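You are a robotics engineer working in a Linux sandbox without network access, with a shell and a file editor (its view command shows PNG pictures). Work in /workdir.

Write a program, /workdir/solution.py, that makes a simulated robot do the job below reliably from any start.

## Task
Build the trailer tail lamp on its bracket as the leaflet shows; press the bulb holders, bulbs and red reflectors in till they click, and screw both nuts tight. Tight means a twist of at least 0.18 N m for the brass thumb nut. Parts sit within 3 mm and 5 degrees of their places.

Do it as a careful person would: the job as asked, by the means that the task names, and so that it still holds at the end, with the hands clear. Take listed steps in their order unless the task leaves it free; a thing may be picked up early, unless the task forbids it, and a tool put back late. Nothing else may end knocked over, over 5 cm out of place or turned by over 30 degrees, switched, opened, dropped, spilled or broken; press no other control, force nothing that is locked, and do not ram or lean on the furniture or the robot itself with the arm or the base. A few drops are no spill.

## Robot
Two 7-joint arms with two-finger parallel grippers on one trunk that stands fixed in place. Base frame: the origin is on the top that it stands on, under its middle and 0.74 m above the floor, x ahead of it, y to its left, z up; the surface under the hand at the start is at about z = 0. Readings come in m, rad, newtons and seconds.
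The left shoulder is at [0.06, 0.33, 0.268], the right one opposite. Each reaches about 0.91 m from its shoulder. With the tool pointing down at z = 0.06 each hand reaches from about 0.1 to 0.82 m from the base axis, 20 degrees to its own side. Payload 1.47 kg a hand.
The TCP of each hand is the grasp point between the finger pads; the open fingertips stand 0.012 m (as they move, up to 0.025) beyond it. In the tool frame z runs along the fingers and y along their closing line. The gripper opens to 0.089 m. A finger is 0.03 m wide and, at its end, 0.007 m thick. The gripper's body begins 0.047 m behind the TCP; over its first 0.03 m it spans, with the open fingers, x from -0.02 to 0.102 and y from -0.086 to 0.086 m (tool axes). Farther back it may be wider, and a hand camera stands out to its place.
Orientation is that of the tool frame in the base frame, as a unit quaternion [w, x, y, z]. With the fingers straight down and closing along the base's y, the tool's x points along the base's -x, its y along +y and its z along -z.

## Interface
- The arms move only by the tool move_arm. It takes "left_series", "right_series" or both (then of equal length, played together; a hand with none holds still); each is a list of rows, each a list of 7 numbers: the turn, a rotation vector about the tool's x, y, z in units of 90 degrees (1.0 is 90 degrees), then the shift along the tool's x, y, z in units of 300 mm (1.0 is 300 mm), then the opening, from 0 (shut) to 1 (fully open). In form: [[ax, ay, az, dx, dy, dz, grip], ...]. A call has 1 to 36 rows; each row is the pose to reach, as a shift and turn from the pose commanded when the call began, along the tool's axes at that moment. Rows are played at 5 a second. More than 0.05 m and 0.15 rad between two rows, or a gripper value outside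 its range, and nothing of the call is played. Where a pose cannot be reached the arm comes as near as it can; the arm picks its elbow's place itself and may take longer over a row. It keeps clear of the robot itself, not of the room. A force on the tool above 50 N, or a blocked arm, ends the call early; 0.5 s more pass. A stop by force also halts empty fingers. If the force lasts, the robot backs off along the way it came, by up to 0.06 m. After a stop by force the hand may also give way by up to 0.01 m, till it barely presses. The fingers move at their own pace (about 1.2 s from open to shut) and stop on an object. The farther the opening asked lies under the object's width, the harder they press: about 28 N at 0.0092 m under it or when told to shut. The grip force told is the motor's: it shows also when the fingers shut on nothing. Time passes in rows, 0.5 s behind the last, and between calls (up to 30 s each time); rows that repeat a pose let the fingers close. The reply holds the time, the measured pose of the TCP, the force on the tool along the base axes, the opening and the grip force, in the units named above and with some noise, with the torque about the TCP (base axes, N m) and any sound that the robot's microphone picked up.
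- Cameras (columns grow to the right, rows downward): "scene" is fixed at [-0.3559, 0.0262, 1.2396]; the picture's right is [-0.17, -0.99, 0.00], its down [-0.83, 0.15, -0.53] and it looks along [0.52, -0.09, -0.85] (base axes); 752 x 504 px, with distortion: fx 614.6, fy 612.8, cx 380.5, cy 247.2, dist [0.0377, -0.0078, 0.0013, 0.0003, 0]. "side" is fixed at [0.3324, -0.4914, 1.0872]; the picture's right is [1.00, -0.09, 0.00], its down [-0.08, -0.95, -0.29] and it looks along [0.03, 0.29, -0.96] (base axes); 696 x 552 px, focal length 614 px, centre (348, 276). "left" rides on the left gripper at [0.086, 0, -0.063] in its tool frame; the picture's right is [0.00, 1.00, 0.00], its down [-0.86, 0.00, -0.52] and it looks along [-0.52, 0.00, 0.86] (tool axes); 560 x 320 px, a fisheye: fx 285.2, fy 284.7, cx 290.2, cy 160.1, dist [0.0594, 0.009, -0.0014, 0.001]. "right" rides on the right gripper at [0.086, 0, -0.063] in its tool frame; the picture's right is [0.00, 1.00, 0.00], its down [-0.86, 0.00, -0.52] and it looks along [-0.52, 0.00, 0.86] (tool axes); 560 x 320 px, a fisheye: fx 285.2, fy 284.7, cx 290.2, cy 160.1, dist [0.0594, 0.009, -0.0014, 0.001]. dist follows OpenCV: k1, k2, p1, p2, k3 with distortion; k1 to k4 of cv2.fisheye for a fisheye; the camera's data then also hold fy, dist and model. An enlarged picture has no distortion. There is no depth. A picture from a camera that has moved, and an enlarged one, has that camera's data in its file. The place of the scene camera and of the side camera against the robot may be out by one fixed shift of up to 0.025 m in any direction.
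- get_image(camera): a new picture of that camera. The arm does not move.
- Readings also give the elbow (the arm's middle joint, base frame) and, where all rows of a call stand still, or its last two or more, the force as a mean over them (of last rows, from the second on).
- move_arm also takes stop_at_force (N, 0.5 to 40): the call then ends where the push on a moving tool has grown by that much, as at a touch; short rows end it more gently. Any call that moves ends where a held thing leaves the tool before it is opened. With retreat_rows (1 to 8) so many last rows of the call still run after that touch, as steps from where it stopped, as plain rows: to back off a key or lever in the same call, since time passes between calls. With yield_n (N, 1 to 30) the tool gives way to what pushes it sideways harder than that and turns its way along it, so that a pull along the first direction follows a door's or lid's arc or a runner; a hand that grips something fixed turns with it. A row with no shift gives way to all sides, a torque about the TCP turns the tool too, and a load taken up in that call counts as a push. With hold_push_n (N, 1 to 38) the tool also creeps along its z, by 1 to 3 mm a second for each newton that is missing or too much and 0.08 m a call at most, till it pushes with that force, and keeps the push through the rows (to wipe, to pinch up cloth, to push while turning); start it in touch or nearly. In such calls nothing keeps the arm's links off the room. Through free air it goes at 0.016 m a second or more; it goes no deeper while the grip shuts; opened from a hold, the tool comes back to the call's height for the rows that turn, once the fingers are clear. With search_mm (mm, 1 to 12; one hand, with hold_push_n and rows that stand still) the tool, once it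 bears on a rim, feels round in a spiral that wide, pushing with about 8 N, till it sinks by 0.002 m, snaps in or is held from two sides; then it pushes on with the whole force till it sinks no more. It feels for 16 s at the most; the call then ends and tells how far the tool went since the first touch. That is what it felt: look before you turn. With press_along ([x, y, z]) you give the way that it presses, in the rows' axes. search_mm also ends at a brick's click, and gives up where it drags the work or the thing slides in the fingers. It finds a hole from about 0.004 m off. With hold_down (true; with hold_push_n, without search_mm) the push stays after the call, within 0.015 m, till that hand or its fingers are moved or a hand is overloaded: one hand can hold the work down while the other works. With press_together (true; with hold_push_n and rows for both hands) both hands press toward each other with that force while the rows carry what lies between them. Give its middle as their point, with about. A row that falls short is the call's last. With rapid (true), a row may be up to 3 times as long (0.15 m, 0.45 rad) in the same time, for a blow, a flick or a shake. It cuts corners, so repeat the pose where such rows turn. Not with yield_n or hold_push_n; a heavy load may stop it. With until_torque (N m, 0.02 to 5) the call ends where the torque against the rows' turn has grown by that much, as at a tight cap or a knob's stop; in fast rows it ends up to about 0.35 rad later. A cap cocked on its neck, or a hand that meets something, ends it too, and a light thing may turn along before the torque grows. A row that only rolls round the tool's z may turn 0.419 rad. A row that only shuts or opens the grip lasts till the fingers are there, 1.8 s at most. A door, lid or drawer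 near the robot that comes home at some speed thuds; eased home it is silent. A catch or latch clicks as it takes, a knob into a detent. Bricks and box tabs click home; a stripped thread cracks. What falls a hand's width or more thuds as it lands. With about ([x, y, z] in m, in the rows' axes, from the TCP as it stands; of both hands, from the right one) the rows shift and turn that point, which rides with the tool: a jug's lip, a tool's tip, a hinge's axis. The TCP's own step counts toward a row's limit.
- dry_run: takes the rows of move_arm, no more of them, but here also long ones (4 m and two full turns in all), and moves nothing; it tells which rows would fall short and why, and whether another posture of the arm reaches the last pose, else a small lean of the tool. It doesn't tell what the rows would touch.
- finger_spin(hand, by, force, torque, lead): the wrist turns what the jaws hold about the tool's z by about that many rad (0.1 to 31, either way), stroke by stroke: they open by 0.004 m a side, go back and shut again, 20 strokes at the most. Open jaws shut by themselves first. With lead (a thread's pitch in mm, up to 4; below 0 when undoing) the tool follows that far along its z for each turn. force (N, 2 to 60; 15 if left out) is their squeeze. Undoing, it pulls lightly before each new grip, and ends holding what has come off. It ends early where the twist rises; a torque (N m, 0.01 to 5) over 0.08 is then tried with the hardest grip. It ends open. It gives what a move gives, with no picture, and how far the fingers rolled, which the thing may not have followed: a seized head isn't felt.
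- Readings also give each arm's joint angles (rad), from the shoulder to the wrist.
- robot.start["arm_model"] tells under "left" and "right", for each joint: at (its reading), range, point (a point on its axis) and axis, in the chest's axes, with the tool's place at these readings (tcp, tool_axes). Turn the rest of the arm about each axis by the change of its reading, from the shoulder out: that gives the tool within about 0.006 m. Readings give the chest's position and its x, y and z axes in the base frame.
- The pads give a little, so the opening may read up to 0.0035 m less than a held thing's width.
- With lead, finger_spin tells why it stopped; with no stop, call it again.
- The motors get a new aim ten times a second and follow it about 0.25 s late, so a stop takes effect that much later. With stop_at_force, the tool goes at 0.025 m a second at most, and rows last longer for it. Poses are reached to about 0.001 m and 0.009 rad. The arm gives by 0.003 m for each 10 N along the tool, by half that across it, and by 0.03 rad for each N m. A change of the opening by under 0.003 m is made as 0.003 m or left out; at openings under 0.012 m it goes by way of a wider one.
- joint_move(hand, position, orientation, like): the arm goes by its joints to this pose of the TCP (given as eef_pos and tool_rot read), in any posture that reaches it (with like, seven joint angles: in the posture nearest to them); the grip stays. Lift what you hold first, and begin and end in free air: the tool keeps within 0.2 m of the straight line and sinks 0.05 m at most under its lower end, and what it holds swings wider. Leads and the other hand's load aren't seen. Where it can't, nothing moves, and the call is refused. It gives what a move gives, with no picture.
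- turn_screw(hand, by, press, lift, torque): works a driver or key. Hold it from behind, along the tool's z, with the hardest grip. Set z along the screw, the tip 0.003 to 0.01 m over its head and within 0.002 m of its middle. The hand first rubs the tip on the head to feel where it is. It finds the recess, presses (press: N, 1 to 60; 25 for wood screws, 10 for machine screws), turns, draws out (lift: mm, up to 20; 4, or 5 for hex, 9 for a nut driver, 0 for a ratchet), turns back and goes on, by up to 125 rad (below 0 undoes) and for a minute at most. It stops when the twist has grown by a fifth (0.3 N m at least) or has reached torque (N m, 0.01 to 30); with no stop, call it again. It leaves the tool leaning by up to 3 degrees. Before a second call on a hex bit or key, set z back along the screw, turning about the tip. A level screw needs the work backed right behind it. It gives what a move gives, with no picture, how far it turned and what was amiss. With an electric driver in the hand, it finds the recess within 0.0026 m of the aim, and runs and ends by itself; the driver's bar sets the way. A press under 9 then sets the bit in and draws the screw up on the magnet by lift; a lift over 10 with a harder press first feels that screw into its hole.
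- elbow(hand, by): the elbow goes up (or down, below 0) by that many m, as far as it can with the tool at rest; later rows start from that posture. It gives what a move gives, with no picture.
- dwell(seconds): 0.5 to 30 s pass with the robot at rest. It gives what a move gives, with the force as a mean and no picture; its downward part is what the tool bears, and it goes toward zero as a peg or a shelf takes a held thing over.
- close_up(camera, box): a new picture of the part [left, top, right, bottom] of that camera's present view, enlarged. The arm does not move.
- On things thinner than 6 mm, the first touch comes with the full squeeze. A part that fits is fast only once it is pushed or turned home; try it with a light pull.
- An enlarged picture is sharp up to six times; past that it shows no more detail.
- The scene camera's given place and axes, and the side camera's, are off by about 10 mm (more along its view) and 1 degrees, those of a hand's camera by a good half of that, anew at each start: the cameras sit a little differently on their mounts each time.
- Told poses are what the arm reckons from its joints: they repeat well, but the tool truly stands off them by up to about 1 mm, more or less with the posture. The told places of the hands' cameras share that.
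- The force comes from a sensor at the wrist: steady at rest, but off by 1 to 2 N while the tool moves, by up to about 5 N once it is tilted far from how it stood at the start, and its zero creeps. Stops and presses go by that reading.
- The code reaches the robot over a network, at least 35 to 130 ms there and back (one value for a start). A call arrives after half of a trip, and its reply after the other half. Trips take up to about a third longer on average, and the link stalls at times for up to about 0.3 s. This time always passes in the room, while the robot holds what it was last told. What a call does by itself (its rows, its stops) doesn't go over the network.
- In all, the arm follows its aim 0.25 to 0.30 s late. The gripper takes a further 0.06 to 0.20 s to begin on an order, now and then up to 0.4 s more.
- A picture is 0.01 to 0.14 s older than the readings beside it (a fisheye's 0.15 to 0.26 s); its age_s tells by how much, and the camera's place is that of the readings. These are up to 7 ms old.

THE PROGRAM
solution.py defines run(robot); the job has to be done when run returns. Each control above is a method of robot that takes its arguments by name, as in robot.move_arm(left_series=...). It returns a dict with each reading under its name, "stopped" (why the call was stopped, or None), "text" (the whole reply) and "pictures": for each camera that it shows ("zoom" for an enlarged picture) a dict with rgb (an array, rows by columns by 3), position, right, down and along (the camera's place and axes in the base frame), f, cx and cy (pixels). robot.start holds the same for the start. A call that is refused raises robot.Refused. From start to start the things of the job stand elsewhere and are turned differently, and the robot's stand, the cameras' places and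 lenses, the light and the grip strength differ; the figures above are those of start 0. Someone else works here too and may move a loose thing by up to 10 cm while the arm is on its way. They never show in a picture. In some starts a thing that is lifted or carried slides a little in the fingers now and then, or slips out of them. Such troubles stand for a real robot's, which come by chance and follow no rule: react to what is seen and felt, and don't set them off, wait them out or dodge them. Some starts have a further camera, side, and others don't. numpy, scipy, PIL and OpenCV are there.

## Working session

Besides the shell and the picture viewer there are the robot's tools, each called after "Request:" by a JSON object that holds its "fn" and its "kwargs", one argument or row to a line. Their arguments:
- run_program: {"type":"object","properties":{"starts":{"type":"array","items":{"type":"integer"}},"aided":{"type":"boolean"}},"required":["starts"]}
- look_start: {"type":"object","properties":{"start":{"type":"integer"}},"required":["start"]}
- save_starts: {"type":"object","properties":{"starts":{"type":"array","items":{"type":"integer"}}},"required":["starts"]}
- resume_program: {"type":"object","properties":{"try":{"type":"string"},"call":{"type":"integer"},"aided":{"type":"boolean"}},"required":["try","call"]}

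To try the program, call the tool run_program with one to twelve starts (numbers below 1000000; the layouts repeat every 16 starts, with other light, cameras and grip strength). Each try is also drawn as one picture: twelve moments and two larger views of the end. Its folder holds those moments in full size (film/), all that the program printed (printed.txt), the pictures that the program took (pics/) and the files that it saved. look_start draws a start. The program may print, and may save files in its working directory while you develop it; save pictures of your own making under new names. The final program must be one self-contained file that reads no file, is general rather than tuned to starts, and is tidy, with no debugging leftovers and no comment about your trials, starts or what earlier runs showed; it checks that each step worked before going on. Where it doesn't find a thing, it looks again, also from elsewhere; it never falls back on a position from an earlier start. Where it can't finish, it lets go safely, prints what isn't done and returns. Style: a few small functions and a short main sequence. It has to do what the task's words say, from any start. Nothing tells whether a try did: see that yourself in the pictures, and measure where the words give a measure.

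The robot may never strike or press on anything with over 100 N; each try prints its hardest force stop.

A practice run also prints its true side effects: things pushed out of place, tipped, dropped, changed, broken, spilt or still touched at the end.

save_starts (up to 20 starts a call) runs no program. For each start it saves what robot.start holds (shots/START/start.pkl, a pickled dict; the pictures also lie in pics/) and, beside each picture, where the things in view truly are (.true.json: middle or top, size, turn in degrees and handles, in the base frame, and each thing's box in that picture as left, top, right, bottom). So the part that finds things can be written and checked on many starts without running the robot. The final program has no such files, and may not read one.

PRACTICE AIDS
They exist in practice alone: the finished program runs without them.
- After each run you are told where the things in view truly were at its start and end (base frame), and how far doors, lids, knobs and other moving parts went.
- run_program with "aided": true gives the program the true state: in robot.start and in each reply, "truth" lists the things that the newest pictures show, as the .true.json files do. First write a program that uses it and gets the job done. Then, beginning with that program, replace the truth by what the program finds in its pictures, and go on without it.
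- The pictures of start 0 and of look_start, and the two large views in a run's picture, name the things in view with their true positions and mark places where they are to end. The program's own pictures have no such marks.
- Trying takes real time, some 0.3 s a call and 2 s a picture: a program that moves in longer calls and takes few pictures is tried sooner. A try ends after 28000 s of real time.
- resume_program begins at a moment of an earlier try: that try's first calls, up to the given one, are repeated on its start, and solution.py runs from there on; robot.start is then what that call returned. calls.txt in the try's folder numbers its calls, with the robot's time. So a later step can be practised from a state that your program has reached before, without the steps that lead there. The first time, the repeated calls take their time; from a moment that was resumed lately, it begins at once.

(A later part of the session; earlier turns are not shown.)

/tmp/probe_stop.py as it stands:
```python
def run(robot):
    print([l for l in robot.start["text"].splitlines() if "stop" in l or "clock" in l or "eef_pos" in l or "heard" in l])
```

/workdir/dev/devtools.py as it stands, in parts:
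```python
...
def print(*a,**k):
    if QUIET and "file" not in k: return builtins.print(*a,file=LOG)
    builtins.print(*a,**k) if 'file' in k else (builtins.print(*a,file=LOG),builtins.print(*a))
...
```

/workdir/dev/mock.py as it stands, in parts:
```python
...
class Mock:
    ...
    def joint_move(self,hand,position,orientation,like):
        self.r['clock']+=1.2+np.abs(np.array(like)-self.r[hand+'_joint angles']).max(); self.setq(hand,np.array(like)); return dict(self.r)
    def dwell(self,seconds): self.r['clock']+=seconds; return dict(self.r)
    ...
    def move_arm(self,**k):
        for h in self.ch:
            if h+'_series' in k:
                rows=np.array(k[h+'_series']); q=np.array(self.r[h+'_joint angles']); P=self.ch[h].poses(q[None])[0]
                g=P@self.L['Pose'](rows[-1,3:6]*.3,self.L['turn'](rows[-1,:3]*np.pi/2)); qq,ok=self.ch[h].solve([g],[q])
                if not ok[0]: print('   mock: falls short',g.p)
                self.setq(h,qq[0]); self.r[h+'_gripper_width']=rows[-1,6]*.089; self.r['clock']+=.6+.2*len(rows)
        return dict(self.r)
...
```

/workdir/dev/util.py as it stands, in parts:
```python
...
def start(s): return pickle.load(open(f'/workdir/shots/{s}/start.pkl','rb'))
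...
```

```bash
cd /workdir; cp /tmp/solution_038.py solution.py; md5sum solution.py; awk '{printf "%s%s%.1f ", ($4=="close_up" ? "\n" $1 "@" int($2) " " : ""), substr($4,1,1), $2-p; p=$2}' runs/040_start144/calls.txt | tail -n +17
```

```text
31517bb866a7c68a19b9923bbf657499  solution.py
55@80 c0.1 j2.3 d1.0 
58@83 c0.1 j2.7 d1.1 
61@87 c0.0 j1.4 d1.0 
64@89 c0.1 j2.1 d1.1 
67@92 c0.0 j32.7 d1.1 
70@126 c0.0 m1.7 j4.1 j1.1 d1.0 
75@134 c0.1 m1.0 m0.8 m1.1 m2.6 m0.8 m0.8 m2.1 m1.6 j2.4 j1.5 d1.1 
87@150 c0.0 m1.9 m1.4 m6.5 m1.2 m1.9 d1.0 
94@164 c0.1 m12.5 j2.8 j2.1 j1.9 d1.1 
100@184 c0.0 m1.2 m0.8 m0.8 m2.5 m1.6 m1.8 j3.4 j2.5 j1.1 j1.2 j1.3 j1.2 j1.3 j1.1 d1.1 
116@207 c0.0 m1.5 m1.4 m1.8 m1.4 m1.4 d1.1 
123@216 c0.0 m5.1 j1.3 m1.1 m0.8 m0.8 m2.1 m2.7 m2.8 m2.9 m3.2 m1.4 d1.0 
136@241 c0.1 m2.7 j2.5 d1.1 
140@248 c0.0 m1.0 m0.8 m0.8 m2.7 m1.6 m1.6 j1.2 d1.1 
149@258 c0.0 m1.4 m0.9 m0.9 m1.4 m2.0 m1.4 m1.4 d1.0 
158@269 c0.1 m4.8 j1.0 m2.0 m2.2 m2.8 m2.8 m3.1 m1.4 d1.1 
168@290 c0.0 m5.1 j2.2 j1.5 d1.1 
173@300 c0.0 m1.1 m0.8 m0.8 m2.5 m0.8 m0.8 m1.6 m1.4 j3.1 j2.3 j2.2 d1.1 
186@318 c0.0 m1.5 m0.7 m1.4 m1.8 m1.2 m1.4 d1.0 
194@328 c0.1 m4.9 j1.3 m1.2 m0.8 m2.1 m2.8 m2.8 m2.7 m2.8 m3.2 m1.6 d1.0 
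207@355 c0.1 m2.9 j1.3 d1.1 
211@360 c0.0 m1.9 m0.7 m0.8 m2.8 m2.1 m1.4 j1.7 d1.0 
220@373 c0.1 m1.2 m0.8 m0.8 m1.4 m1.7 m3.8 m2.1 m1.2 m1.6 d1.0 
231@388 c0.1 m2.1 j2.2 d1.1 
235@394 c0.0 m1.1 m2.6 m0.9 m0.8 m1.6 m1.4 j2.1 d1.1 
244@405 c0.0 m1.3 m0.7 m0.8 m1.4 m2.7 m1.3 m1.4 d1.1 
253@416 c0.0 m2.4 j1.6 d1.0 
257@421 c0.1 m1.0 m2.8 m1.6 m1.6 j2.7 j1.8 d1.1 
265@434 c0.0 m1.2 m0.8 m0.8 m1.4 m2.6 m1.2 m1.4 d1.1 
274@444 c0.0 m15.1 j3.0 j1.7 d1.1 
279@465 c0.0 m1.0 m0.8 m0.8 m2.6 m0.9 m1.6 m1.5 j3.3 j2.2 j1.4 j2.2 j1.4 j1.3 j1.2 d1.1 
295@488 c0.0 m1.0 m3.7 m1.4 m1.4 m2.2 j4.1 d1.1 
303@503 c0.0 m1.3 m0.8 m0.8 m2.6 m1.6 m1.8 j1.7 d1.0 
312@515 c0.1 m1.0 m0.8 m0.8 m1.4 m2.7 m3.8 m2.2 m1.2 m1.4 d1.0 
323@531 c0.1 m5.1 j0.8 m1.0 m3.8 m2.8 m2.7 m2.8 m2.8 m2.8 m3.2 m1.4 d1.0 
336@562 c0.1 m16.9 j2.3 j2.4 j2.5 j2.5 d1.0 
343@589 c0.1 m1.0 m0.8 m0.8 m2.6 m1.6 m1.5 j1.9 d1.0 
352@601 c0.1 m1.0 m3.9 m1.2 m1.6 m4.6 j3.0 j2.4 j3.8 d1.1 
362@623 c0.0 m4.0 j0.8 d1.0 
366@629 c0.1 m1.3 m0.8 m0.7 m2.6 m0.8 m1.6 m1.4 j3.6 j1.2 d1.1 
377@644 c0.0 m1.0 m3.4 m1.4 m1.4 m2.5 j3.8 d1.1 
385@659 c0.0 m1.3 m2.6 m0.8 m0.8 m1.6 m1.6 j1.6 d1.3 
394@671 c0.0 m1.3 m1.3 m3.4 m1.4 m1.4 d1.1 
401@680 c0.0 m5.3 j0.9 m1.0 m3.7 m2.8 m2.8 m2.8 m2.8 m3.2 m3.2 m1.4 d1.0 
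414@711 c0.1 m4.9 j5.4 j2.0 d1.0 
419@725 c0.0 m1.1 m0.8 m0.8 m2.6 m0.8 m0.8 m1.6 m1.4 j3.1 j1.6 d1.0 
431@740 c0.1 m1.0 m3.6 m1.2 m1.4 m2.3 j3.8 d1.1 
439@755 c0.0 m1.3 m0.8 m0.8 m2.7 m0.8 m0.7 m1.6 m1.6 j1.5 d1.1 
450@768 c0.0 m1.3 m0.8 m0.8 m1.5 m2.6 m3.8 m2.1 m1.4 m1.4 d1.1 
461@785 c0.0 m5.7 j0.8 m1.0 m3.8 m2.7 m2.8 m2.8 m2.8 m3.2 m1.4 d1.0 
473@813 c0.1 m3.7 j2.9 j2.3 j2.3 j2.1 d1.1 
480@827 c0.0 m1.0 m2.6 m1.6 m1.4 j1.6 d1.1 
487@836 c0.0 m1.1 m0.9 m0.8 m1.4 m3.8 m1.4 m1.4 d1.0 
496@848 c0.1 m3.2 j2.1 j2.2 j2.7 d1.0 
502@860 c0.1 m1.0 m2.6 m2.1 m1.4 j1.8 d1.0 
509@870 c0.1 m1.1 m1.4 m3.9 m1.6 m2.1 d1.1 
516@881 c0.0 m2.8 j2.4 d1.0 
520@887 c0.0 m1.1 m0.8 m0.7 m2.6 m0.8 m0.8 m2.0 m1.6 j2.3 d1.0 
531@901 c0.1 m1.1 m1.4 m3.8 m1.4 m1.4 d1.0 
538@911 c0.1 m1.9 j2.6 d1.0 
542@917 c0.2 m1.1 m2.6 m2.1 m1.4 j2.7 j1.6 d1.0 
550@929 c0.1 m1.2 m2.2 m7.0 m1.4 m1.8 d1.0 
557@944 c0.1 m2.9 j5.5 d1.1 
561@953 c0.0 m1.0 m0.8 m0.8 m2.8 m0.8 m0.8 m1.5 m1.6 j1.5 d1.1 
572@966 c0.0 m1.4 m0.8 m0.8 m1.4 m2.8 m1.3 m1.4 d1.1 
581@977 c0.0 m2.6 j3.3 d1.0 
585@984 c0.1 m1.0 m2.8 m1.6 m1.6 j1.8 d1.1 
592@994 c0.0 m1.3 m1.3 m1.5 m3.8 m2.2 m3.6 m2.2 m1.4 m1.4 d1.0 
603@1014 c0.1 m10.9 j2.4 j2.3 d1.1 
608@1031 c0.1 m1.1 m2.7 m1.6 m1.8 j1.5 j1.1 j1.1 j1.2 j1.1 j1.1 j1.2 j1.2 d1.1 
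622@1048 c0.0 m1.5 m1.4 m1.2 m1.3 m1.5 d1.0 
629@1056 c0.0 m1.6 j0.9 m0.8 m1.2 f42.3 m0.9 m1.4 m1.5 j1.1 m0.8 m1.2 m0.8 m0.8 f51.1 m0.9 m1.4 m1.5 j1.1 m0.8 m1.2 m0.8 m0.8 f51.3 m1.0 m1.4 d1.1 
656@1226 c0.0 m12.2 j2.7 d1.0 
660@1242 c0.1 m1.0 m2.8 m0.8 m0.7 m1.6 m1.6 j2.8 d1.0 
669@1254 c0.1 m1.4 m0.8 m0.8 m1.4 m1.7 m1.4 m1.4 d1.0 
678@1264 c0.0 m1.7 j1.4 m0.8 m1.1 f50.7 m1.0 m1.3 m1.5 j0.9 m0.8 m1.1 m0.8 m0.8 f50.8 m1.0 m1.4 m1.5 j0.9 m0.8 m1.2 f50.8 f18.7 m1.3 m1.2 g0.1 g0.0 
```

```bash
cd /workdir; cp /tmp/probe_stop.py solution.py
```

```text
(no output)
```

Request:
{"fn": "resume_program", "kwargs": {
  "try": "039_start144",
  "call": 231
}}

```text
start 144: the program ran to its end; ended at 389 s after 0 calls; force stops 0; side effects: none; picture: runs/044_start144/film.png
truly, at the start (base frame, m): blue lamp gasket middle [0.244, -0.003, 0.014], turned 45.0 degrees; black lamp cover middle [0.494, -0.444, 0.017], turned 46.0 degrees; chrome reflector cup middle [0.558, -0.513, 0.013], turned 77.0 degrees; orange lamp lens middle [0.296, -0.3, 0.019], turned -13.0 degrees; chrome reflector cup middle [0.709, -0.322, 0.013], turned 171.0 degrees; red lamp lens middle [0.617, -0.46, 0.019], turned 41.0 degrees; chrome reflector cup middle [0.58, -0.246, 0.013], turned 93.0 degrees; white lamp lens middle [0.718, -0.504, 0.019], turned -156.0 degrees; nylon washer middle [0.14, 0.082, 0.02], turned -41.0 degrees; nylon washer middle [0.178, 0.049, 0.02], turned -41.0 degrees; orange bulb holder middle [0.061, -0.223, 0.014], turned 153.0 degrees; orange lamp bulb middle [0.178, -0.163, 0.009], turned -148.0 degrees; red bulb holder middle [0.448, -0.063, 0.014], turned -76.0 degrees; red lamp bulb middle [0.207, -0.327, 0.009], turned -140.0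 degrees; white bulb holder middle [-0.03, 0.078, 0.014], turned -9.0 degrees; white lamp bulb middle [0.255, -0.208, 0.01], turned 18.0 degrees
truly, at the end (base frame, m): blue lamp gasket middle [0.404, -0.162, 0.016], turned -45.0 degrees; black lamp cover middle [0.494, -0.444, 0.017], turned 46.0 degrees; chrome reflector cup middle [0.558, -0.513, 0.013], turned 77.0 degrees; orange lamp lens middle [0.296, -0.3, 0.019], turned -13.0 degrees; chrome reflector cup middle [0.709, -0.322, 0.013], turned 171.0 degrees; red lamp lens middle [0.617, -0.46, 0.019], turned 41.0 degrees; chrome reflector cup middle [0.359, -0.119, 0.031], turned 116.0 degrees; white lamp lens middle [0.718, -0.504, 0.019], turned -156.0 degrees; nylon washer middle [0.14, 0.082, 0.02], turned -41.0 degrees; nylon washer middle [0.178, 0.049, 0.02], turned -41.0 degrees; orange bulb holder middle [0.359, -0.119, 0.018], turned 153.0 degrees; orange lamp bulb middle [0.178, -0.163, 0.009], turned -148.0 degrees; red bulb holder middle [0.403, -0.163, 0.018], turned -83.0 degrees; red lamp bulb middle [0.207, -0.327, 0.009], turned -140.0 degrees; white bulb holder middle [0.447, -0.206, 0.018], turned -100.0 degrees; white lamp bulb middle [0.255, -0.208, 0.01], turned 18.0 degrees
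[]
```

```bash
cd /workdir; cp /tmp/solution_038.py solution.py
```

```text
(no output)
```

```bash
cd /workdir; cp /tmp/probe_stop.py solution.py
```

```text
(no output)
```

Request:
{"fn": "resume_program", "kwargs": {
  "try": "039_start144",
  "call": 335
}}

```text
start 144: the program ran to its end; ended at 561 s after 0 calls; force stops 0; side effects: none; picture: runs/045_start144/film.png
truly, at the start (base frame, m): blue lamp gasket middle [0.244, -0.003, 0.014], turned 45.0 degrees; black lamp cover middle [0.494, -0.444, 0.017], turned 46.0 degrees; chrome reflector cup middle [0.558, -0.513, 0.013], turned 77.0 degrees; orange lamp lens middle [0.296, -0.3, 0.019], turned -13.0 degrees; chrome reflector cup middle [0.709, -0.322, 0.013], turned 171.0 degrees; red lamp lens middle [0.617, -0.46, 0.019], turned 41.0 degrees; chrome reflector cup middle [0.58, -0.246, 0.013], turned 93.0 degrees; white lamp lens middle [0.718, -0.504, 0.019], turned -156.0 degrees; nylon washer middle [0.14, 0.082, 0.02], turned -41.0 degrees; nylon washer middle [0.178, 0.049, 0.02], turned -41.0 degrees; orange bulb holder middle [0.061, -0.223, 0.014], turned 153.0 degrees; orange lamp bulb middle [0.178, -0.163, 0.009], turned -148.0 degrees; red bulb holder middle [0.448, -0.063, 0.014], turned -76.0 degrees; red lamp bulb middle [0.207, -0.327, 0.009], turned -140.0 degrees; white bulb holder middle [-0.03, 0.078, 0.014], turned -9.0 degrees; white lamp bulb middle [0.255, -0.208, 0.01], turned 18.0 degrees
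truly, at the end (base frame, m): blue lamp gasket middle [0.404, -0.162, 0.016], turned -45.0 degrees; black lamp cover middle [0.494, -0.444, 0.017], turned 46.0 degrees; chrome reflector cup middle [0.447, -0.207, 0.031], turned 114.0 degrees; orange lamp lens middle [0.296, -0.3, 0.019], turned -13.0 degrees; chrome reflector cup middle [0.403, -0.163, 0.031], turned -167.0 degrees; red lamp lens middle [0.617, -0.46, 0.019], turned 41.0 degrees; chrome reflector cup middle [0.359, -0.119, 0.031], turned 116.0 degrees; white lamp lens middle [0.718, -0.504, 0.019], turned -156.0 degrees; nylon washer middle [0.14, 0.082, 0.02], turned -41.0 degrees; nylon washer middle [0.178, 0.049, 0.02], turned -41.0 degrees; orange bulb holder middle [0.359, -0.119, 0.018], turned 153.0 degrees; orange lamp bulb middle [0.358, -0.119, 0.042], turned 84.0 degrees; red bulb holder middle [0.403, -0.163, 0.018], turned -83.0 degrees; red lamp bulb middle [0.207, -0.327, 0.009], turned -140.0 degrees; white bulb holder middle [0.447, -0.206, 0.018], turned -100.0 degrees; white lamp bulb middle [0.255, -0.208, 0.01], turned 18.0 degrees
['clock: 561.2', 'left_eef_pos: [0.3642, 0.2996, 0.6917]', 'right_eef_pos: [0.358, -0.1197, 0.1374]']
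```

```bash
cd /workdir; cp /tmp/solution_038.py solution.py
```

```text
(no output)
```

```bash
cd /workdir; cp /tmp/probe_stop.py solution.py
```

```text
(no output)
```

Request:
{"fn": "resume_program", "kwargs": {
  "try": "039_start144",
  "call": 376
}}

```text
start 144: the program ran to its end; ended at 643 s after 0 calls; force stops 0; side effects: tl bulb stop is still touched; picture: runs/046_start144/film.png
truly, at the start (base frame, m): blue lamp gasket middle [0.244, -0.003, 0.014], turned 45.0 degrees; black lamp cover middle [0.494, -0.444, 0.017], turned 46.0 degrees; chrome reflector cup middle [0.558, -0.513, 0.013], turned 77.0 degrees; orange lamp lens middle [0.296, -0.3, 0.019], turned -13.0 degrees; chrome reflector cup middle [0.709, -0.322, 0.013], turned 171.0 degrees; red lamp lens middle [0.617, -0.46, 0.019], turned 41.0 degrees; chrome reflector cup middle [0.58, -0.246, 0.013], turned 93.0 degrees; white lamp lens middle [0.718, -0.504, 0.019], turned -156.0 degrees; nylon washer middle [0.14, 0.082, 0.02], turned -41.0 degrees; nylon washer middle [0.178, 0.049, 0.02], turned -41.0 degrees; orange bulb holder middle [0.061, -0.223, 0.014], turned 153.0 degrees; orange lamp bulb middle [0.178, -0.163, 0.009], turned -148.0 degrees; red bulb holder middle [0.448, -0.063, 0.014], turned -76.0 degrees; red lamp bulb middle [0.207, -0.327, 0.009], turned -140.0 degrees; white bulb holder middle [-0.03, 0.078, 0.014], turned -9.0 degrees; white lamp bulb middle [0.255, -0.208, 0.01], turned 18.0 degrees
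truly, at the end (base frame, m): blue lamp gasket middle [0.404, -0.162, 0.016], turned -45.0 degrees; black lamp cover middle [0.494, -0.444, 0.017], turned 46.0 degrees; chrome reflector cup middle [0.447, -0.207, 0.031], turned 114.0 degrees; orange lamp lens middle [0.296, -0.3, 0.019], turned -13.0 degrees; chrome reflector cup middle [0.403, -0.163, 0.031], turned -167.0 degrees; red lamp lens middle [0.617, -0.46, 0.019], turned 41.0 degrees; chrome reflector cup middle [0.359, -0.119, 0.031], turned 116.0 degrees; white lamp lens middle [0.718, -0.504, 0.019], turned -156.0 degrees; nylon washer middle [0.14, 0.082, 0.02], turned -41.0 degrees; nylon washer middle [0.178, 0.049, 0.02], turned -41.0 degrees; orange lamp bulb middle [0.358, -0.119, 0.042], turned 84.0 degrees; red bulb holder middle [0.403, -0.163, 0.018], turned -83.0 degrees; red lamp bulb middle [0.367, -0.396, 0.08], turned 25.0 degrees; white bulb holder middle [0.447, -0.206, 0.018], turned -100.0 degrees; white lamp bulb middle [0.255, -0.208, 0.01], turned 18.0 degrees; brass thumb nut middle [0.077, 0.194, 0.01], turned -2.0 degrees
['clock: 643.4', 'left_eef_pos: [0.3646, 0.3, 0.6922]', 'right_eef_pos: [0.3862, -0.3854, 0.0965]']
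```

Request:
{"fn": "resume_program", "kwargs": {
  "try": "039_start144",
  "call": 400
}}

```text
start 144: the program ran to its end; ended at 680 s after 0 calls; force stops 0; side effects: none; picture: runs/047_start144/film.png
truly, at the start (base frame, m): blue lamp gasket middle [0.244, -0.003, 0.014], turned 45.0 degrees; black lamp cover middle [0.494, -0.444, 0.017], turned 46.0 degrees; chrome reflector cup middle [0.558, -0.513, 0.013], turned 77.0 degrees; orange lamp lens middle [0.296, -0.3, 0.019], turned -13.0 degrees; chrome reflector cup middle [0.709, -0.322, 0.013], turned 171.0 degrees; red lamp lens middle [0.617, -0.46, 0.019], turned 41.0 degrees; chrome reflector cup middle [0.58, -0.246, 0.013], turned 93.0 degrees; white lamp lens middle [0.718, -0.504, 0.019], turned -156.0 degrees; nylon washer middle [0.14, 0.082, 0.02], turned -41.0 degrees; nylon washer middle [0.178, 0.049, 0.02], turned -41.0 degrees; orange bulb holder middle [0.061, -0.223, 0.014], turned 153.0 degrees; orange lamp bulb middle [0.178, -0.163, 0.009], turned -148.0 degrees; red bulb holder middle [0.448, -0.063, 0.014], turned -76.0 degrees; red lamp bulb middle [0.207, -0.327, 0.009], turned -140.0 degrees; white bulb holder middle [-0.03, 0.078, 0.014], turned -9.0 degrees; white lamp bulb middle [0.255, -0.208, 0.01], turned 18.0 degrees
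truly, at the end (base frame, m): blue lamp gasket middle [0.404, -0.162, 0.016], turned -45.0 degrees; black lamp cover middle [0.494, -0.444, 0.017], turned 46.0 degrees; chrome reflector cup middle [0.447, -0.207, 0.031], turned 114.0 degrees; orange lamp lens middle [0.296, -0.3, 0.019], turned -13.0 degrees; chrome reflector cup middle [0.403, -0.163, 0.031], turned -167.0 degrees; red lamp lens middle [0.617, -0.46, 0.019], turned 41.0 degrees; chrome reflector cup middle [0.359, -0.119, 0.031], turned 116.0 degrees; white lamp lens middle [0.718, -0.504, 0.019], turned -156.0 degrees; nylon washer middle [0.14, 0.082, 0.02], turned -41.0 degrees; nylon washer middle [0.178, 0.049, 0.02], turned -41.0 degrees; orange bulb holder middle [0.359, -0.119, 0.018], turned 153.0 degrees; orange lamp bulb middle [0.358, -0.119, 0.042], turned 84.0 degrees; red bulb holder middle [0.403, -0.163, 0.018], turned -83.0 degrees; red lamp bulb middle [0.403, -0.162, 0.043], turned 62.0 degrees; white bulb holder middle [0.447, -0.206, 0.018], turned -100.0 degrees; white lamp bulb middle [0.255, -0.208, 0.01], turned 18.0 degrees
['clock: 679.9', 'left_eef_pos: [0.3646, 0.2999, 0.6922]', 'right_eef_pos: [0.4034, -0.1628, 0.131]']
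```

```bash
cd /workdir; cp /tmp/solution_038.py solution.py
```

```text
(no output)
```

```bash
cd /workdir; cat > solution.py <<'EOF'
def run(robot):
    print("\n".join(l for l in robot.start["text"].splitlines() if not l.startswith(("left", "chest"))))
EOF
sed -n 401,415p runs/040_start144/calls.txt | tr '\n' ';'; grep -n "^STEPS" -A8 solution.py /tmp/solution_038.py
```

```text
401 680.9 s close_up;402 686.2 s move_arm;403 687.1 s joint_move;404 688.1 s move_arm;405 691.8 s move_arm;406 694.6 s move_arm;407 697.4 s move_arm;408 700.2 s move_arm;409 703.0 s move_arm;410 706.2 s move_arm;411 709.4 s move_arm;412 710.8 s move_arm;413 711.8 s dwell;414 711.9 s close_up;415 716.8 s move_arm;/tmp/solution_038.py:1781:STEPS = [Step(GASKET, (0, 0, 14), 56, 5),
/tmp/solution_038.py-1782-         *[Step(kind, (x, 0, 4.5), 14, 7, press_home, 12) for kind, x in zip(HOLDERS, SOCKETS)],
/tmp/solution_038.py-1783-         *[Step(CUP, (x, 0, 18), 15, 3) for x in SOCKETS],
/tmp/solution_038.py-1784-         *[Step(kind, (x, 0, 20.5), 24, 5, press_home) for kind, x in zip(BULBS, SOCKETS)],
/tmp/solution_038.py-1785-         *[Step(kind, (x, 0, 37), 27, 3.5) for kind, x in zip(LENSES, SOCKETS)],
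/tmp/solution_038.py-1786-         Step(COVER, (0, 0, 18), 58, 3),
/tmp/solution_038.py-1787-         *[Step(WASHER, (x, 0, 52), 18, 6) for x in STUDS],
/tmp/solution_038.py-1788-         *[Step(NUT, (x, 0, 55), 15, 11, screw_tight) for x in STUDS],
/tmp/solution_038.py-1789-         *[Step(REFLECTOR, (x, PEG_LINE, 4), 7, 4, press_home, 16) for x in STUDS]]
```

Request:
{"fn": "resume_program", "kwargs": {
  "try": "039_start144",
  "call": 405
}}

```text
start 144: the program ran to its end; ended at 691 s after 0 calls; force stops 0; side effects: none; picture: runs/048_start144/film.png
truly, at the start (base frame, m): blue lamp gasket middle [0.244, -0.003, 0.014], turned 45.0 degrees; black lamp cover middle [0.494, -0.444, 0.017], turned 46.0 degrees; chrome reflector cup middle [0.558, -0.513, 0.013], turned 77.0 degrees; orange lamp lens middle [0.296, -0.3, 0.019], turned -13.0 degrees; chrome reflector cup middle [0.709, -0.322, 0.013], turned 171.0 degrees; red lamp lens middle [0.617, -0.46, 0.019], turned 41.0 degrees; chrome reflector cup middle [0.58, -0.246, 0.013], turned 93.0 degrees; white lamp lens middle [0.718, -0.504, 0.019], turned -156.0 degrees; nylon washer middle [0.14, 0.082, 0.02], turned -41.0 degrees; nylon washer middle [0.178, 0.049, 0.02], turned -41.0 degrees; orange bulb holder middle [0.061, -0.223, 0.014], turned 153.0 degrees; orange lamp bulb middle [0.178, -0.163, 0.009], turned -148.0 degrees; red bulb holder middle [0.448, -0.063, 0.014], turned -76.0 degrees; red lamp bulb middle [0.207, -0.327, 0.009], turned -140.0 degrees; white bulb holder middle [-0.03, 0.078, 0.014], turned -9.0 degrees; white lamp bulb middle [0.255, -0.208, 0.01], turned 18.0 degrees
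truly, at the end (base frame, m): blue lamp gasket middle [0.404, -0.162, 0.016], turned -45.0 degrees; black lamp cover middle [0.494, -0.444, 0.017], turned 46.0 degrees; chrome reflector cup middle [0.447, -0.207, 0.031], turned 114.0 degrees; orange lamp lens middle [0.296, -0.3, 0.019], turned -13.0 degrees; chrome reflector cup middle [0.403, -0.163, 0.031], turned -167.0 degrees; red lamp lens middle [0.617, -0.46, 0.019], turned 41.0 degrees; chrome reflector cup middle [0.359, -0.119, 0.031], turned 116.0 degrees; white lamp lens middle [0.718, -0.504, 0.019], turned -156.0 degrees; nylon washer middle [0.14, 0.082, 0.02], turned -41.0 degrees; nylon washer middle [0.178, 0.049, 0.02], turned -41.0 degrees; orange bulb holder middle [0.359, -0.119, 0.018], turned 153.0 degrees; orange lamp bulb middle [0.358, -0.119, 0.042], turned 84.0 degrees; red bulb holder middle [0.403, -0.163, 0.018], turned -83.0 degrees; red lamp bulb middle [0.403, -0.162, 0.043], turned 62.0 degrees; white bulb holder middle [0.447, -0.206, 0.018], turned -100.0 degrees; white lamp bulb middle [0.255, -0.208, 0.01], turned 18.0 degrees
clock: 691.0
right_eef_pos: [0.403, -0.1633, 0.0888]
right_tool_rot: [0.0, -0.609, 0.793, 0.0]
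right_contact_force: [0.1, -0.2, 0.3]
right_wrist_torque: [0.02, 0.01, 0.01]
right_gripper_width: 0.0
right_gripper_force: 22.0
right_joint angles: [0.426, -0.049, 0.026, 2.548, 0.002, 0.642, 2.283]
right_elbow: [0.0939, -0.313, 0.563]
right joints allow a turn about the tool's z of: [0.698, -5.236]
stopped in row 16 (right hand): the force on the tool changed by as much as was asked; the commanded pose now lies on the row's line, as far along as the tool got
```

Request:
{"fn": "resume_program", "kwargs": {
  "try": "039_start144",
  "call": 409
}}

```text
start 144: the program ran to its end; ended at 702 s after 0 calls; force stops 0; side effects: tl bulb stop is still touched; picture: runs/049_start144/film.png
truly, at the start (base frame, m): blue lamp gasket middle [0.244, -0.003, 0.014], turned 45.0 degrees; black lamp cover middle [0.494, -0.444, 0.017], turned 46.0 degrees; chrome reflector cup middle [0.558, -0.513, 0.013], turned 77.0 degrees; orange lamp lens middle [0.296, -0.3, 0.019], turned -13.0 degrees; chrome reflector cup middle [0.709, -0.322, 0.013], turned 171.0 degrees; red lamp lens middle [0.617, -0.46, 0.019], turned 41.0 degrees; chrome reflector cup middle [0.58, -0.246, 0.013], turned 93.0 degrees; white lamp lens middle [0.718, -0.504, 0.019], turned -156.0 degrees; nylon washer middle [0.14, 0.082, 0.02], turned -41.0 degrees; nylon washer middle [0.178, 0.049, 0.02], turned -41.0 degrees; orange bulb holder middle [0.061, -0.223, 0.014], turned 153.0 degrees; orange lamp bulb middle [0.178, -0.163, 0.009], turned -148.0 degrees; red bulb holder middle [0.448, -0.063, 0.014], turned -76.0 degrees; red lamp bulb middle [0.207, -0.327, 0.009], turned -140.0 degrees; white bulb holder middle [-0.03, 0.078, 0.014], turned -9.0 degrees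; white lamp bulb middle [0.255, -0.208, 0.01], turned 18.0 degrees
truly, at the end (base frame, m): blue lamp gasket middle [0.404, -0.162, 0.016], turned -45.0 degrees; black lamp cover middle [0.494, -0.444, 0.017], turned 46.0 degrees; chrome reflector cup middle [0.447, -0.207, 0.031], turned 114.0 degrees; orange lamp lens middle [0.296, -0.3, 0.019], turned -13.0 degrees; chrome reflector cup middle [0.403, -0.163, 0.031], turned -167.0 degrees; red lamp lens middle [0.617, -0.46, 0.019], turned 41.0 degrees; chrome reflector cup middle [0.359, -0.119, 0.031], turned 116.0 degrees; white lamp lens middle [0.718, -0.504, 0.019], turned -156.0 degrees; nylon washer middle [0.14, 0.082, 0.02], turned -41.0 degrees; nylon washer middle [0.178, 0.049, 0.02], turned -41.0 degrees; orange bulb holder middle [0.359, -0.119, 0.018], turned 153.0 degrees; orange lamp bulb middle [0.358, -0.119, 0.042], turned 84.0 degrees; red bulb holder middle [0.403, -0.163, 0.018], turned -83.0 degrees; red lamp bulb middle [0.403, -0.162, 0.043], turned 62.0 degrees; white bulb holder middle [0.447, -0.206, 0.018], turned -100.0 degrees; white lamp bulb middle [0.255, -0.208, 0.01], turned 18.0 degrees
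clock: 702.2
right_eef_pos: [0.4032, -0.1632, 0.0883]
right_tool_rot: [0.006, -0.609, 0.793, -0.002]
right_contact_force: [-0.7, -0.7, 28.2]
right_mean force: [-0.91, -0.58, 26.72]
right_wrist_torque: [-0.01, 0.07, 0.0]
right_gripper_width: 0.0
right_gripper_force: 22.2
right_joint angles: [0.424, -0.054, 0.03, 2.559, 0.0, 0.627, 2.283]
right_elbow: [0.093, -0.313, 0.5631]
right joints allow a turn about the tool's z of: [0.698, -5.236]
```

Request:
{"fn": "resume_program", "kwargs": {
  "try": "039_start144",
  "call": 410
}}

```text
start 144: the program ran to its end; ended at 705 s after 0 calls; force stops 0; side effects: tl bulb stop is still touched; picture: runs/050_start144/film.png
truly, at the start (base frame, m): blue lamp gasket middle [0.244, -0.003, 0.014], turned 45.0 degrees; black lamp cover middle [0.494, -0.444, 0.017], turned 46.0 degrees; chrome reflector cup middle [0.558, -0.513, 0.013], turned 77.0 degrees; orange lamp lens middle [0.296, -0.3, 0.019], turned -13.0 degrees; chrome reflector cup middle [0.709, -0.322, 0.013], turned 171.0 degrees; red lamp lens middle [0.617, -0.46, 0.019], turned 41.0 degrees; chrome reflector cup middle [0.58, -0.246, 0.013], turned 93.0 degrees; white lamp lens middle [0.718, -0.504, 0.019], turned -156.0 degrees; nylon washer middle [0.14, 0.082, 0.02], turned -41.0 degrees; nylon washer middle [0.178, 0.049, 0.02], turned -41.0 degrees; orange bulb holder middle [0.061, -0.223, 0.014], turned 153.0 degrees; orange lamp bulb middle [0.178, -0.163, 0.009], turned -148.0 degrees; red bulb holder middle [0.448, -0.063, 0.014], turned -76.0 degrees; red lamp bulb middle [0.207, -0.327, 0.009], turned -140.0 degrees; white bulb holder middle [-0.03, 0.078, 0.014], turned -9.0 degrees; white lamp bulb middle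 [0.255, -0.208, 0.01], turned 18.0 degrees
truly, at the end (base frame, m): blue lamp gasket middle [0.404, -0.162, 0.016], turned -45.0 degrees; black lamp cover middle [0.494, -0.444, 0.017], turned 46.0 degrees; chrome reflector cup middle [0.447, -0.207, 0.031], turned 114.0 degrees; orange lamp lens middle [0.296, -0.3, 0.019], turned -13.0 degrees; chrome reflector cup middle [0.403, -0.163, 0.031], turned -167.0 degrees; red lamp lens middle [0.617, -0.46, 0.019], turned 41.0 degrees; chrome reflector cup middle [0.359, -0.119, 0.031], turned 116.0 degrees; white lamp lens middle [0.718, -0.504, 0.019], turned -156.0 degrees; nylon washer middle [0.14, 0.082, 0.02], turned -41.0 degrees; nylon washer middle [0.178, 0.049, 0.02], turned -41.0 degrees; orange bulb holder middle [0.359, -0.119, 0.018], turned 153.0 degrees; orange lamp bulb middle [0.358, -0.119, 0.042], turned 84.0 degrees; red bulb holder middle [0.403, -0.163, 0.018], turned -83.0 degrees; red lamp bulb middle [0.403, -0.163, 0.042], turned 62.0 degrees; white bulb holder middle [0.447, -0.206, 0.018], turned -100.0 degrees; white lamp bulb middle [0.255, -0.208, 0.01], turned 18.0 degrees
clock: 705.1
right_eef_pos: [0.4027, -0.1635, 0.0874]
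right_tool_rot: [0.008, -0.609, 0.793, -0.002]
right_contact_force: [-0.1, -0.4, 33.2]
right_mean force: [-0.56, -0.46, 31.25]
right_wrist_torque: [0.01, 0.04, 0.0]
right_gripper_width: 0.0
right_gripper_force: 22.2
right_joint angles: [0.422, -0.056, 0.03, 2.566, 0.002, 0.614, 2.283]
right_elbow: [0.092, -0.314, 0.5631]
right joints allow a turn about the tool's z of: [0.698, -5.236]
heard: snap
```

```bash
cd /workdir; cp /tmp/solution_038.py solution.py
```

```text
(no output)
```

```bash
cd /workdir; cat > solution.py <<'EOF'
def run(robot):
    print("\n".join(l for l in robot.start["text"].splitlines() if not l.startswith(("left", "chest"))))
EOF
```

```text
(no output)
```

Request:
{"fn": "resume_program", "kwargs": {
  "try": "039_start144",
  "call": 411
}}

```text
start 144: the program ran to its end; ended at 708 s after 0 calls; force stops 0; side effects: tl bulb stop is still touched; picture: runs/051_start144/film.png
truly, at the start (base frame, m): blue lamp gasket middle [0.244, -0.003, 0.014], turned 45.0 degrees; black lamp cover middle [0.494, -0.444, 0.017], turned 46.0 degrees; chrome reflector cup middle [0.558, -0.513, 0.013], turned 77.0 degrees; orange lamp lens middle [0.296, -0.3, 0.019], turned -13.0 degrees; chrome reflector cup middle [0.709, -0.322, 0.013], turned 171.0 degrees; red lamp lens middle [0.617, -0.46, 0.019], turned 41.0 degrees; chrome reflector cup middle [0.58, -0.246, 0.013], turned 93.0 degrees; white lamp lens middle [0.718, -0.504, 0.019], turned -156.0 degrees; nylon washer middle [0.14, 0.082, 0.02], turned -41.0 degrees; nylon washer middle [0.178, 0.049, 0.02], turned -41.0 degrees; orange bulb holder middle [0.061, -0.223, 0.014], turned 153.0 degrees; orange lamp bulb middle [0.178, -0.163, 0.009], turned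 -148.0 degrees; red bulb holder middle [0.448, -0.063, 0.014], turned -76.0 degrees; red lamp bulb middle [0.207, -0.327, 0.009], turned -140.0 degrees; white bulb holder middle [-0.03, 0.078, 0.014], turned -9.0 degrees; white lamp bulb middle [0.255, -0.208, 0.01], turned 18.0 degrees
truly, at the end (base frame, m): blue lamp gasket middle [0.404, -0.162, 0.016], turned -45.0 degrees; black lamp cover middle [0.494, -0.444, 0.017], turned 46.0 degrees; chrome reflector cup middle [0.447, -0.207, 0.031], turned 114.0 degrees; orange lamp lens middle [0.296, -0.3, 0.019], turned -13.0 degrees; chrome reflector cup middle [0.403, -0.163, 0.031], turned -167.0 degrees; red lamp lens middle [0.617, -0.46, 0.019], turned 41.0 degrees; chrome reflector cup middle [0.359, -0.119, 0.031], turned 116.0 degrees; white lamp lens middle [0.718, -0.504, 0.019], turned -156.0 degrees; nylon washer middle [0.14, 0.082, 0.02], turned -41.0 degrees; nylon washer middle [0.178, 0.049, 0.02], turned -41.0 degrees; orange bulb holder middle [0.359, -0.119, 0.018], turned 153.0 degrees; orange lamp bulb middle [0.358, -0.119, 0.042], turned 84.0 degrees; red bulb holder middle [0.403, -0.163, 0.018], turned -83.0 degrees; red lamp bulb middle [0.403, -0.163, 0.042], turned 62.0 degrees; white bulb holder middle [0.447, -0.206, 0.018], turned -100.0 degrees; white lamp bulb middle [0.255, -0.208, 0.01], turned 18.0 degrees
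clock: 708.2
right_eef_pos: [0.3974, -0.1665, 0.0878]
right_tool_rot: [-0.005, -0.609, 0.793, 0.003]
right_contact_force: [-0.5, 0.1, 2.5]
right_mean force: [1.15, 0.83, 4.46]
right_wrist_torque: [-0.02, 0.01, 0.01]
right_gripper_width: 0.0
right_gripper_force: 22.9
right_joint angles: [0.421, -0.061, 0.03, 2.562, 0.01, 0.649, 2.272]
right_elbow: [0.091, -0.315, 0.5641]
right joints allow a turn about the tool's z of: [0.698, -5.236]
```

Request:
{"fn": "resume_program", "kwargs": {
  "try": "039_start144",
  "call": 412
}}

```text
start 144: the program ran to its end; ended at 710 s after 0 calls; force stops 0; side effects: none; picture: runs/052_start144/film.png
truly, at the start (base frame, m): blue lamp gasket middle [0.244, -0.003, 0.014], turned 45.0 degrees; black lamp cover middle [0.494, -0.444, 0.017], turned 46.0 degrees; chrome reflector cup middle [0.558, -0.513, 0.013], turned 77.0 degrees; orange lamp lens middle [0.296, -0.3, 0.019], turned -13.0 degrees; chrome reflector cup middle [0.709, -0.322, 0.013], turned 171.0 degrees; red lamp lens middle [0.617, -0.46, 0.019], turned 41.0 degrees; chrome reflector cup middle [0.58, -0.246, 0.013], turned 93.0 degrees; white lamp lens middle [0.718, -0.504, 0.019], turned -156.0 degrees; nylon washer middle [0.14, 0.082, 0.02], turned -41.0 degrees; nylon washer middle [0.178, 0.049, 0.02], turned -41.0 degrees; orange bulb holder middle [0.061, -0.223, 0.014], turned 153.0 degrees; orange lamp bulb middle [0.178, -0.163, 0.009], turned -148.0 degrees; red bulb holder middle [0.448, -0.063, 0.014], turned -76.0 degrees; red lamp bulb middle [0.207, -0.327, 0.009], turned -140.0 degrees; white bulb holder middle [-0.03, 0.078, 0.014], turned -9.0 degrees; white lamp bulb middle [0.255, -0.208, 0.01], turned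 18.0 degrees
truly, at the end (base frame, m): blue lamp gasket middle [0.404, -0.162, 0.016], turned -45.0 degrees; black lamp cover middle [0.494, -0.444, 0.017], turned 46.0 degrees; chrome reflector cup middle [0.447, -0.207, 0.031], turned 114.0 degrees; orange lamp lens middle [0.296, -0.3, 0.019], turned -13.0 degrees; chrome reflector cup middle [0.403, -0.163, 0.031], turned -167.0 degrees; red lamp lens middle [0.617, -0.46, 0.019], turned 41.0 degrees; chrome reflector cup middle [0.359, -0.119, 0.031], turned 116.0 degrees; white lamp lens middle [0.718, -0.504, 0.019], turned -156.0 degrees; nylon washer middle [0.14, 0.082, 0.02], turned -41.0 degrees; nylon washer middle [0.178, 0.049, 0.02], turned -41.0 degrees; orange bulb holder middle [0.359, -0.119, 0.018], turned 153.0 degrees; orange lamp bulb middle [0.358, -0.119, 0.042], turned 84.0 degrees; red bulb holder middle [0.403, -0.163, 0.018], turned -83.0 degrees; red lamp bulb middle [0.403, -0.163, 0.042], turned 62.0 degrees; white bulb holder middle [0.447, -0.206, 0.018], turned -100.0 degrees; white lamp bulb middle [0.255, -0.208, 0.01], turned 18.0 degrees
clock: 709.6
right_eef_pos: [0.4025, -0.1636, 0.1374]
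right_tool_rot: [-0.001, -0.609, 0.793, 0.003]
right_contact_force: [-0.1, -0.2, -0.2]
right_wrist_torque: [0.0, 0.0, 0.01]
right_gripper_width: 0.0
right_gripper_force: 22.7
right_joint angles: [0.417, -0.161, 0.033, 2.498, 0.012, 0.808, 2.272]
right_elbow: [0.0639, -0.326, 0.566]
right joints allow a turn about the tool's z of: [0.698, -5.411]
```

```bash
cd /workdir; cp /tmp/solution_038.py solution.py; for r in 039 040 043 050 051 052; do echo $r; sed -n 403,415p runs/${r}_start144/calls.txt | awk '{printf "%s:%.1f ", $1, $2-p; p=$2}'; echo; done
```

```text
039
403:691.4 404:1.0 405:3.7 406:2.8 407:2.8 408:2.8 409:2.8 410:2.9 411:3.2 412:1.4 413:1.0 414:0.0 415:4.9 
040
403:687.1 404:1.0 405:3.7 406:2.8 407:2.8 408:2.8 409:2.8 410:3.2 411:3.2 412:1.4 413:1.0 414:0.1 415:4.9 
043
403:687.1 404:1.0 405:3.7 406:2.8 407:2.8 408:2.8 409:2.8 410:3.2 411:3.2 412:1.4 413:1.0 414:0.1 415:4.9 
050
403:691.4 404:1.0 405:-1.4 406:2.8 407:2.8 408:2.8 409:2.8 410:2.9 
051
403:691.4 404:1.0 405:3.7 406:2.8 407:2.8 408:2.8 409:2.8 410:-2.2 411:3.1 
052
403:691.4 404:1.0 405:3.7 406:2.8 407:2.8 408:2.8 409:2.8 410:-2.2 411:3.1 412:1.4 
```

```bash
cd /workdir; cat > solution.py <<'EOF'
def run(robot):
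    print("\n".join(l for l in robot.start["text"].splitlines() if not l.startswith(("left", "chest"))))
EOF
```

```text
(no output)
```

Request:
{"fn": "resume_program", "kwargs": {
  "try": "043_start144",
  "call": 410
}}

```text
start 144: the program ran to its end; ended at 705 s after 0 calls; force stops 0; side effects: tl bulb stop is still touched; picture: runs/053_start144/film.png
truly, at the start (base frame, m): blue lamp gasket middle [0.244, -0.003, 0.014], turned 45.0 degrees; black lamp cover middle [0.494, -0.444, 0.017], turned 46.0 degrees; chrome reflector cup middle [0.558, -0.513, 0.013], turned 77.0 degrees; orange lamp lens middle [0.296, -0.3, 0.019], turned -13.0 degrees; chrome reflector cup middle [0.709, -0.322, 0.013], turned 171.0 degrees; red lamp lens middle [0.617, -0.46, 0.019], turned 41.0 degrees; chrome reflector cup middle [0.58, -0.246, 0.013], turned 93.0 degrees; white lamp lens middle [0.718, -0.504, 0.019], turned -156.0 degrees; nylon washer middle [0.14, 0.082, 0.02], turned -41.0 degrees; nylon washer middle [0.178, 0.049, 0.02], turned -41.0 degrees; orange bulb holder middle [0.061, -0.223, 0.014], turned 153.0 degrees; orange lamp bulb middle [0.178, -0.163, 0.009], turned -148.0 degrees; red bulb holder middle [0.448, -0.063, 0.014], turned -76.0 degrees; red lamp bulb middle [0.207, -0.327, 0.009], turned -140.0 degrees; white bulb holder middle [-0.03, 0.078, 0.014], turned -9.0 degrees; white lamp bulb middle [0.255, -0.208, 0.01], turned 18.0 degrees
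truly, at the end (base frame, m): blue lamp gasket middle [0.404, -0.162, 0.016], turned -45.0 degrees; black lamp cover middle [0.494, -0.444, 0.017], turned 46.0 degrees; chrome reflector cup middle [0.447, -0.207, 0.031], turned 114.0 degrees; orange lamp lens middle [0.296, -0.3, 0.019], turned -13.0 degrees; chrome reflector cup middle [0.403, -0.163, 0.031], turned -167.0 degrees; red lamp lens middle [0.617, -0.46, 0.019], turned 41.0 degrees; chrome reflector cup middle [0.359, -0.119, 0.031], turned 116.0 degrees; white lamp lens middle [0.718, -0.504, 0.019], turned -156.0 degrees; nylon washer middle [0.14, 0.082, 0.02], turned -41.0 degrees; nylon washer middle [0.178, 0.049, 0.02], turned -41.0 degrees; orange bulb holder middle [0.359, -0.119, 0.018], turned 153.0 degrees; orange lamp bulb middle [0.358, -0.119, 0.042], turned 84.0 degrees; red bulb holder middle [0.403, -0.163, 0.018], turned -83.0 degrees; red lamp bulb middle [0.403, -0.163, 0.042], turned 62.0 degrees; white bulb holder middle [0.447, -0.206, 0.018], turned -100.0 degrees; white lamp bulb middle [0.255, -0.208, 0.01], turned 18.0 degrees
clock: 705.1
right_eef_pos: [0.4027, -0.1635, 0.0874]
right_tool_rot: [0.008, -0.609, 0.793, -0.002]
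right_contact_force: [-0.1, -0.4, 33.2]
right_mean force: [-0.56, -0.46, 31.25]
right_wrist_torque: [0.01, 0.04, 0.0]
right_gripper_width: 0.0
right_gripper_force: 22.2
right_joint angles: [0.422, -0.056, 0.03, 2.566, 0.002, 0.614, 2.283]
right_elbow: [0.092, -0.314, 0.5631]
right joints allow a turn about the tool's z of: [0.698, -5.236]
heard: snap
```

```bash
cd /workdir; cp /tmp/solution_038.py solution.py; ls dev; ls dev/src 2>/dev/null; cat dev/final.sh; cat dev/mk.sh; cat dev/e18.py
```

```text
ba.py
base0.py
bound.pkl
carries.pkl
data.py
devtools.py
drop.py
dry_samples.pkl
e1.py
e10.py
e11.py
e12.py
e13.py
e14.py
e15.py
e16.py
e17.py
e18.py
e19.py
e2.py
e20.py
e3.py
e4.py
e5.py
e6.py
e7.py
e8.py
e9.py
ed.py
ed1.py
ed2.py
ed3.py
ep.py
eps.py
exp_common.py
final.sh
found.pkl
found2.pkl
lg.sh
lg2.sh
lib.py
log.sh
mk.sh
mock.py
p1.py
p2.py
p3.py
p4.py
p5.py
rec.py
s035.pkl
sheet.py
t1.py
t10.py
t11.py
t12.py
t13.py
t14.py
t15.py
t16.py
t17.py
t2.py
t20.py
t21.py
t22.py
t23.py
t24.py
t25.py
t26.py
t27.py
t28.py
t29.py
t3.py
t30.py
t31.py
t32.py
t33.py
t34.py
t35.py
t36.py
t37.py
t38.py
t39.py
t4.py
t40.py
t41.py
t42.py
t43.py
t44.py
t45.py
t46.py
t47.py
t48.py
t49.py
t5.py
t50.py
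t51.py
t52.py
t53.py
t54.py
t55.py
t56.py
t57.py
t58.py
t59.py
t6.py
t60.py
t61.py
t62.py
t63.py
t64.py
t65.py
t66.py
t67.py
t68.py
t69.py
t7.py
t70.py
t71.py
t72.py
t73.py
t74.py
t75.py
t76.py
t77.py
t78.py
t8.py
t80.py
t81.py
t82.py
t83.py
t84.py
t85.py
t86.py
t87.py
t88.py
t89.py
t9.py
t90.py
t91.py
t92.py
t93.py
t94.py
t95.py
t96.py
t97.py
t98.py
t99.py
tune.py
u1.py
u2.py
u3.py
u4.py
u5.py
u6.py
util.py
#!/bin/bash
cd /workdir; cat src/[0-8]*.py | sed -e :a -e '/^\n*$/{$d;N;ba' -e '}' > solution.py; python3 -m py_compile solution.py
#!/bin/bash
# mk.sh exp.py : library + dev tools + experiment -> solution.py
cd /workdir; cat src/[0-8]*.py dev/devtools.py "$@" > solution.py; python3 -m py_compile solution.py
_trace('push_clear',lambda r,*a:'pushed')
```

```bash
cd /workdir; cat > /tmp/probe_rel.py <<'EOF'
import numpy as np
from scipy.spatial.transform import Rotation as Ro
H="right"
def pose(r): return np.array(r[H+"_eef_pos"]), Ro.from_quat(np.roll(r[H+"_tool_rot"],-1)).as_matrix()
def run(robot):
    r=robot.start; p0,R0=pose(r); q0=list(r[H+"_tool_rot"]); j0=list(r[H+"_joint angles"])
    def mv(rows,**o): return robot.move_arm(**{H+"_series":np.array(rows,float).tolist()},**o)
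    def push(r,f,s,**o): return mv([[0]*7]*(1+int(5*s)),hold_push_n=f,press_along=(-np.array([0,0,1.])@pose(r)[1]).tolist(),**o)
    def shift(r,d,n,**o): return mv([[0,0,0,*(np.array(d)@pose(r)[1]*k/n/0.3),0] for k in range(1,n+1)],**o)
    def show(r):
        p,R=pose(r); d=(p-p0)@R0*1000
        return "(%.1f %.1f %.1f|%.0f,%.0f,%.0f|%.0fmr)%s%s"%(*d,*r[H+"_contact_force"],1000*np.linalg.norm(Ro.from_matrix(R0.T@R).as_rotvec())," STOP "+r["stopped"][:60] if r["stopped"] else ""," snap" if "snap" in r["text"] else "")
    for k,variant in enumerate("AAAAAABBBBCCCC"):
        out=[]
        for f in (12,17,22,27,32,38)[:5+k%2]:
            r=push(r,f,2,yield_n=1.2)
            if f>30 or r["stopped"]: out.append(show(r))
        if variant=="A": r=push(r,1.5,2.5,yield_n=1.2)
        elif variant=="B": r=push(r,1.5,2.5)
        else: r=robot.dwell(seconds=0.5)
        out.append("rel"+show(r))
        r=shift(r,[0,0,0.03],3); out.append("up"+show(r))
        print(variant,*out,[l for l in r["text"].splitlines() if "so far" in l])
        r=robot.joint_move(hand=H,position=(p0+[0,0,0.03]).tolist(),orientation=q0,like=j0)
        r=shift(r,p0+[0,0,0.01]-pose(r)[0],2)
        r=shift(r,[0,0,-0.016],9,stop_at_force=3)
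EOF
cp /tmp/probe_rel.py solution.py
```

```text
(no output)
```

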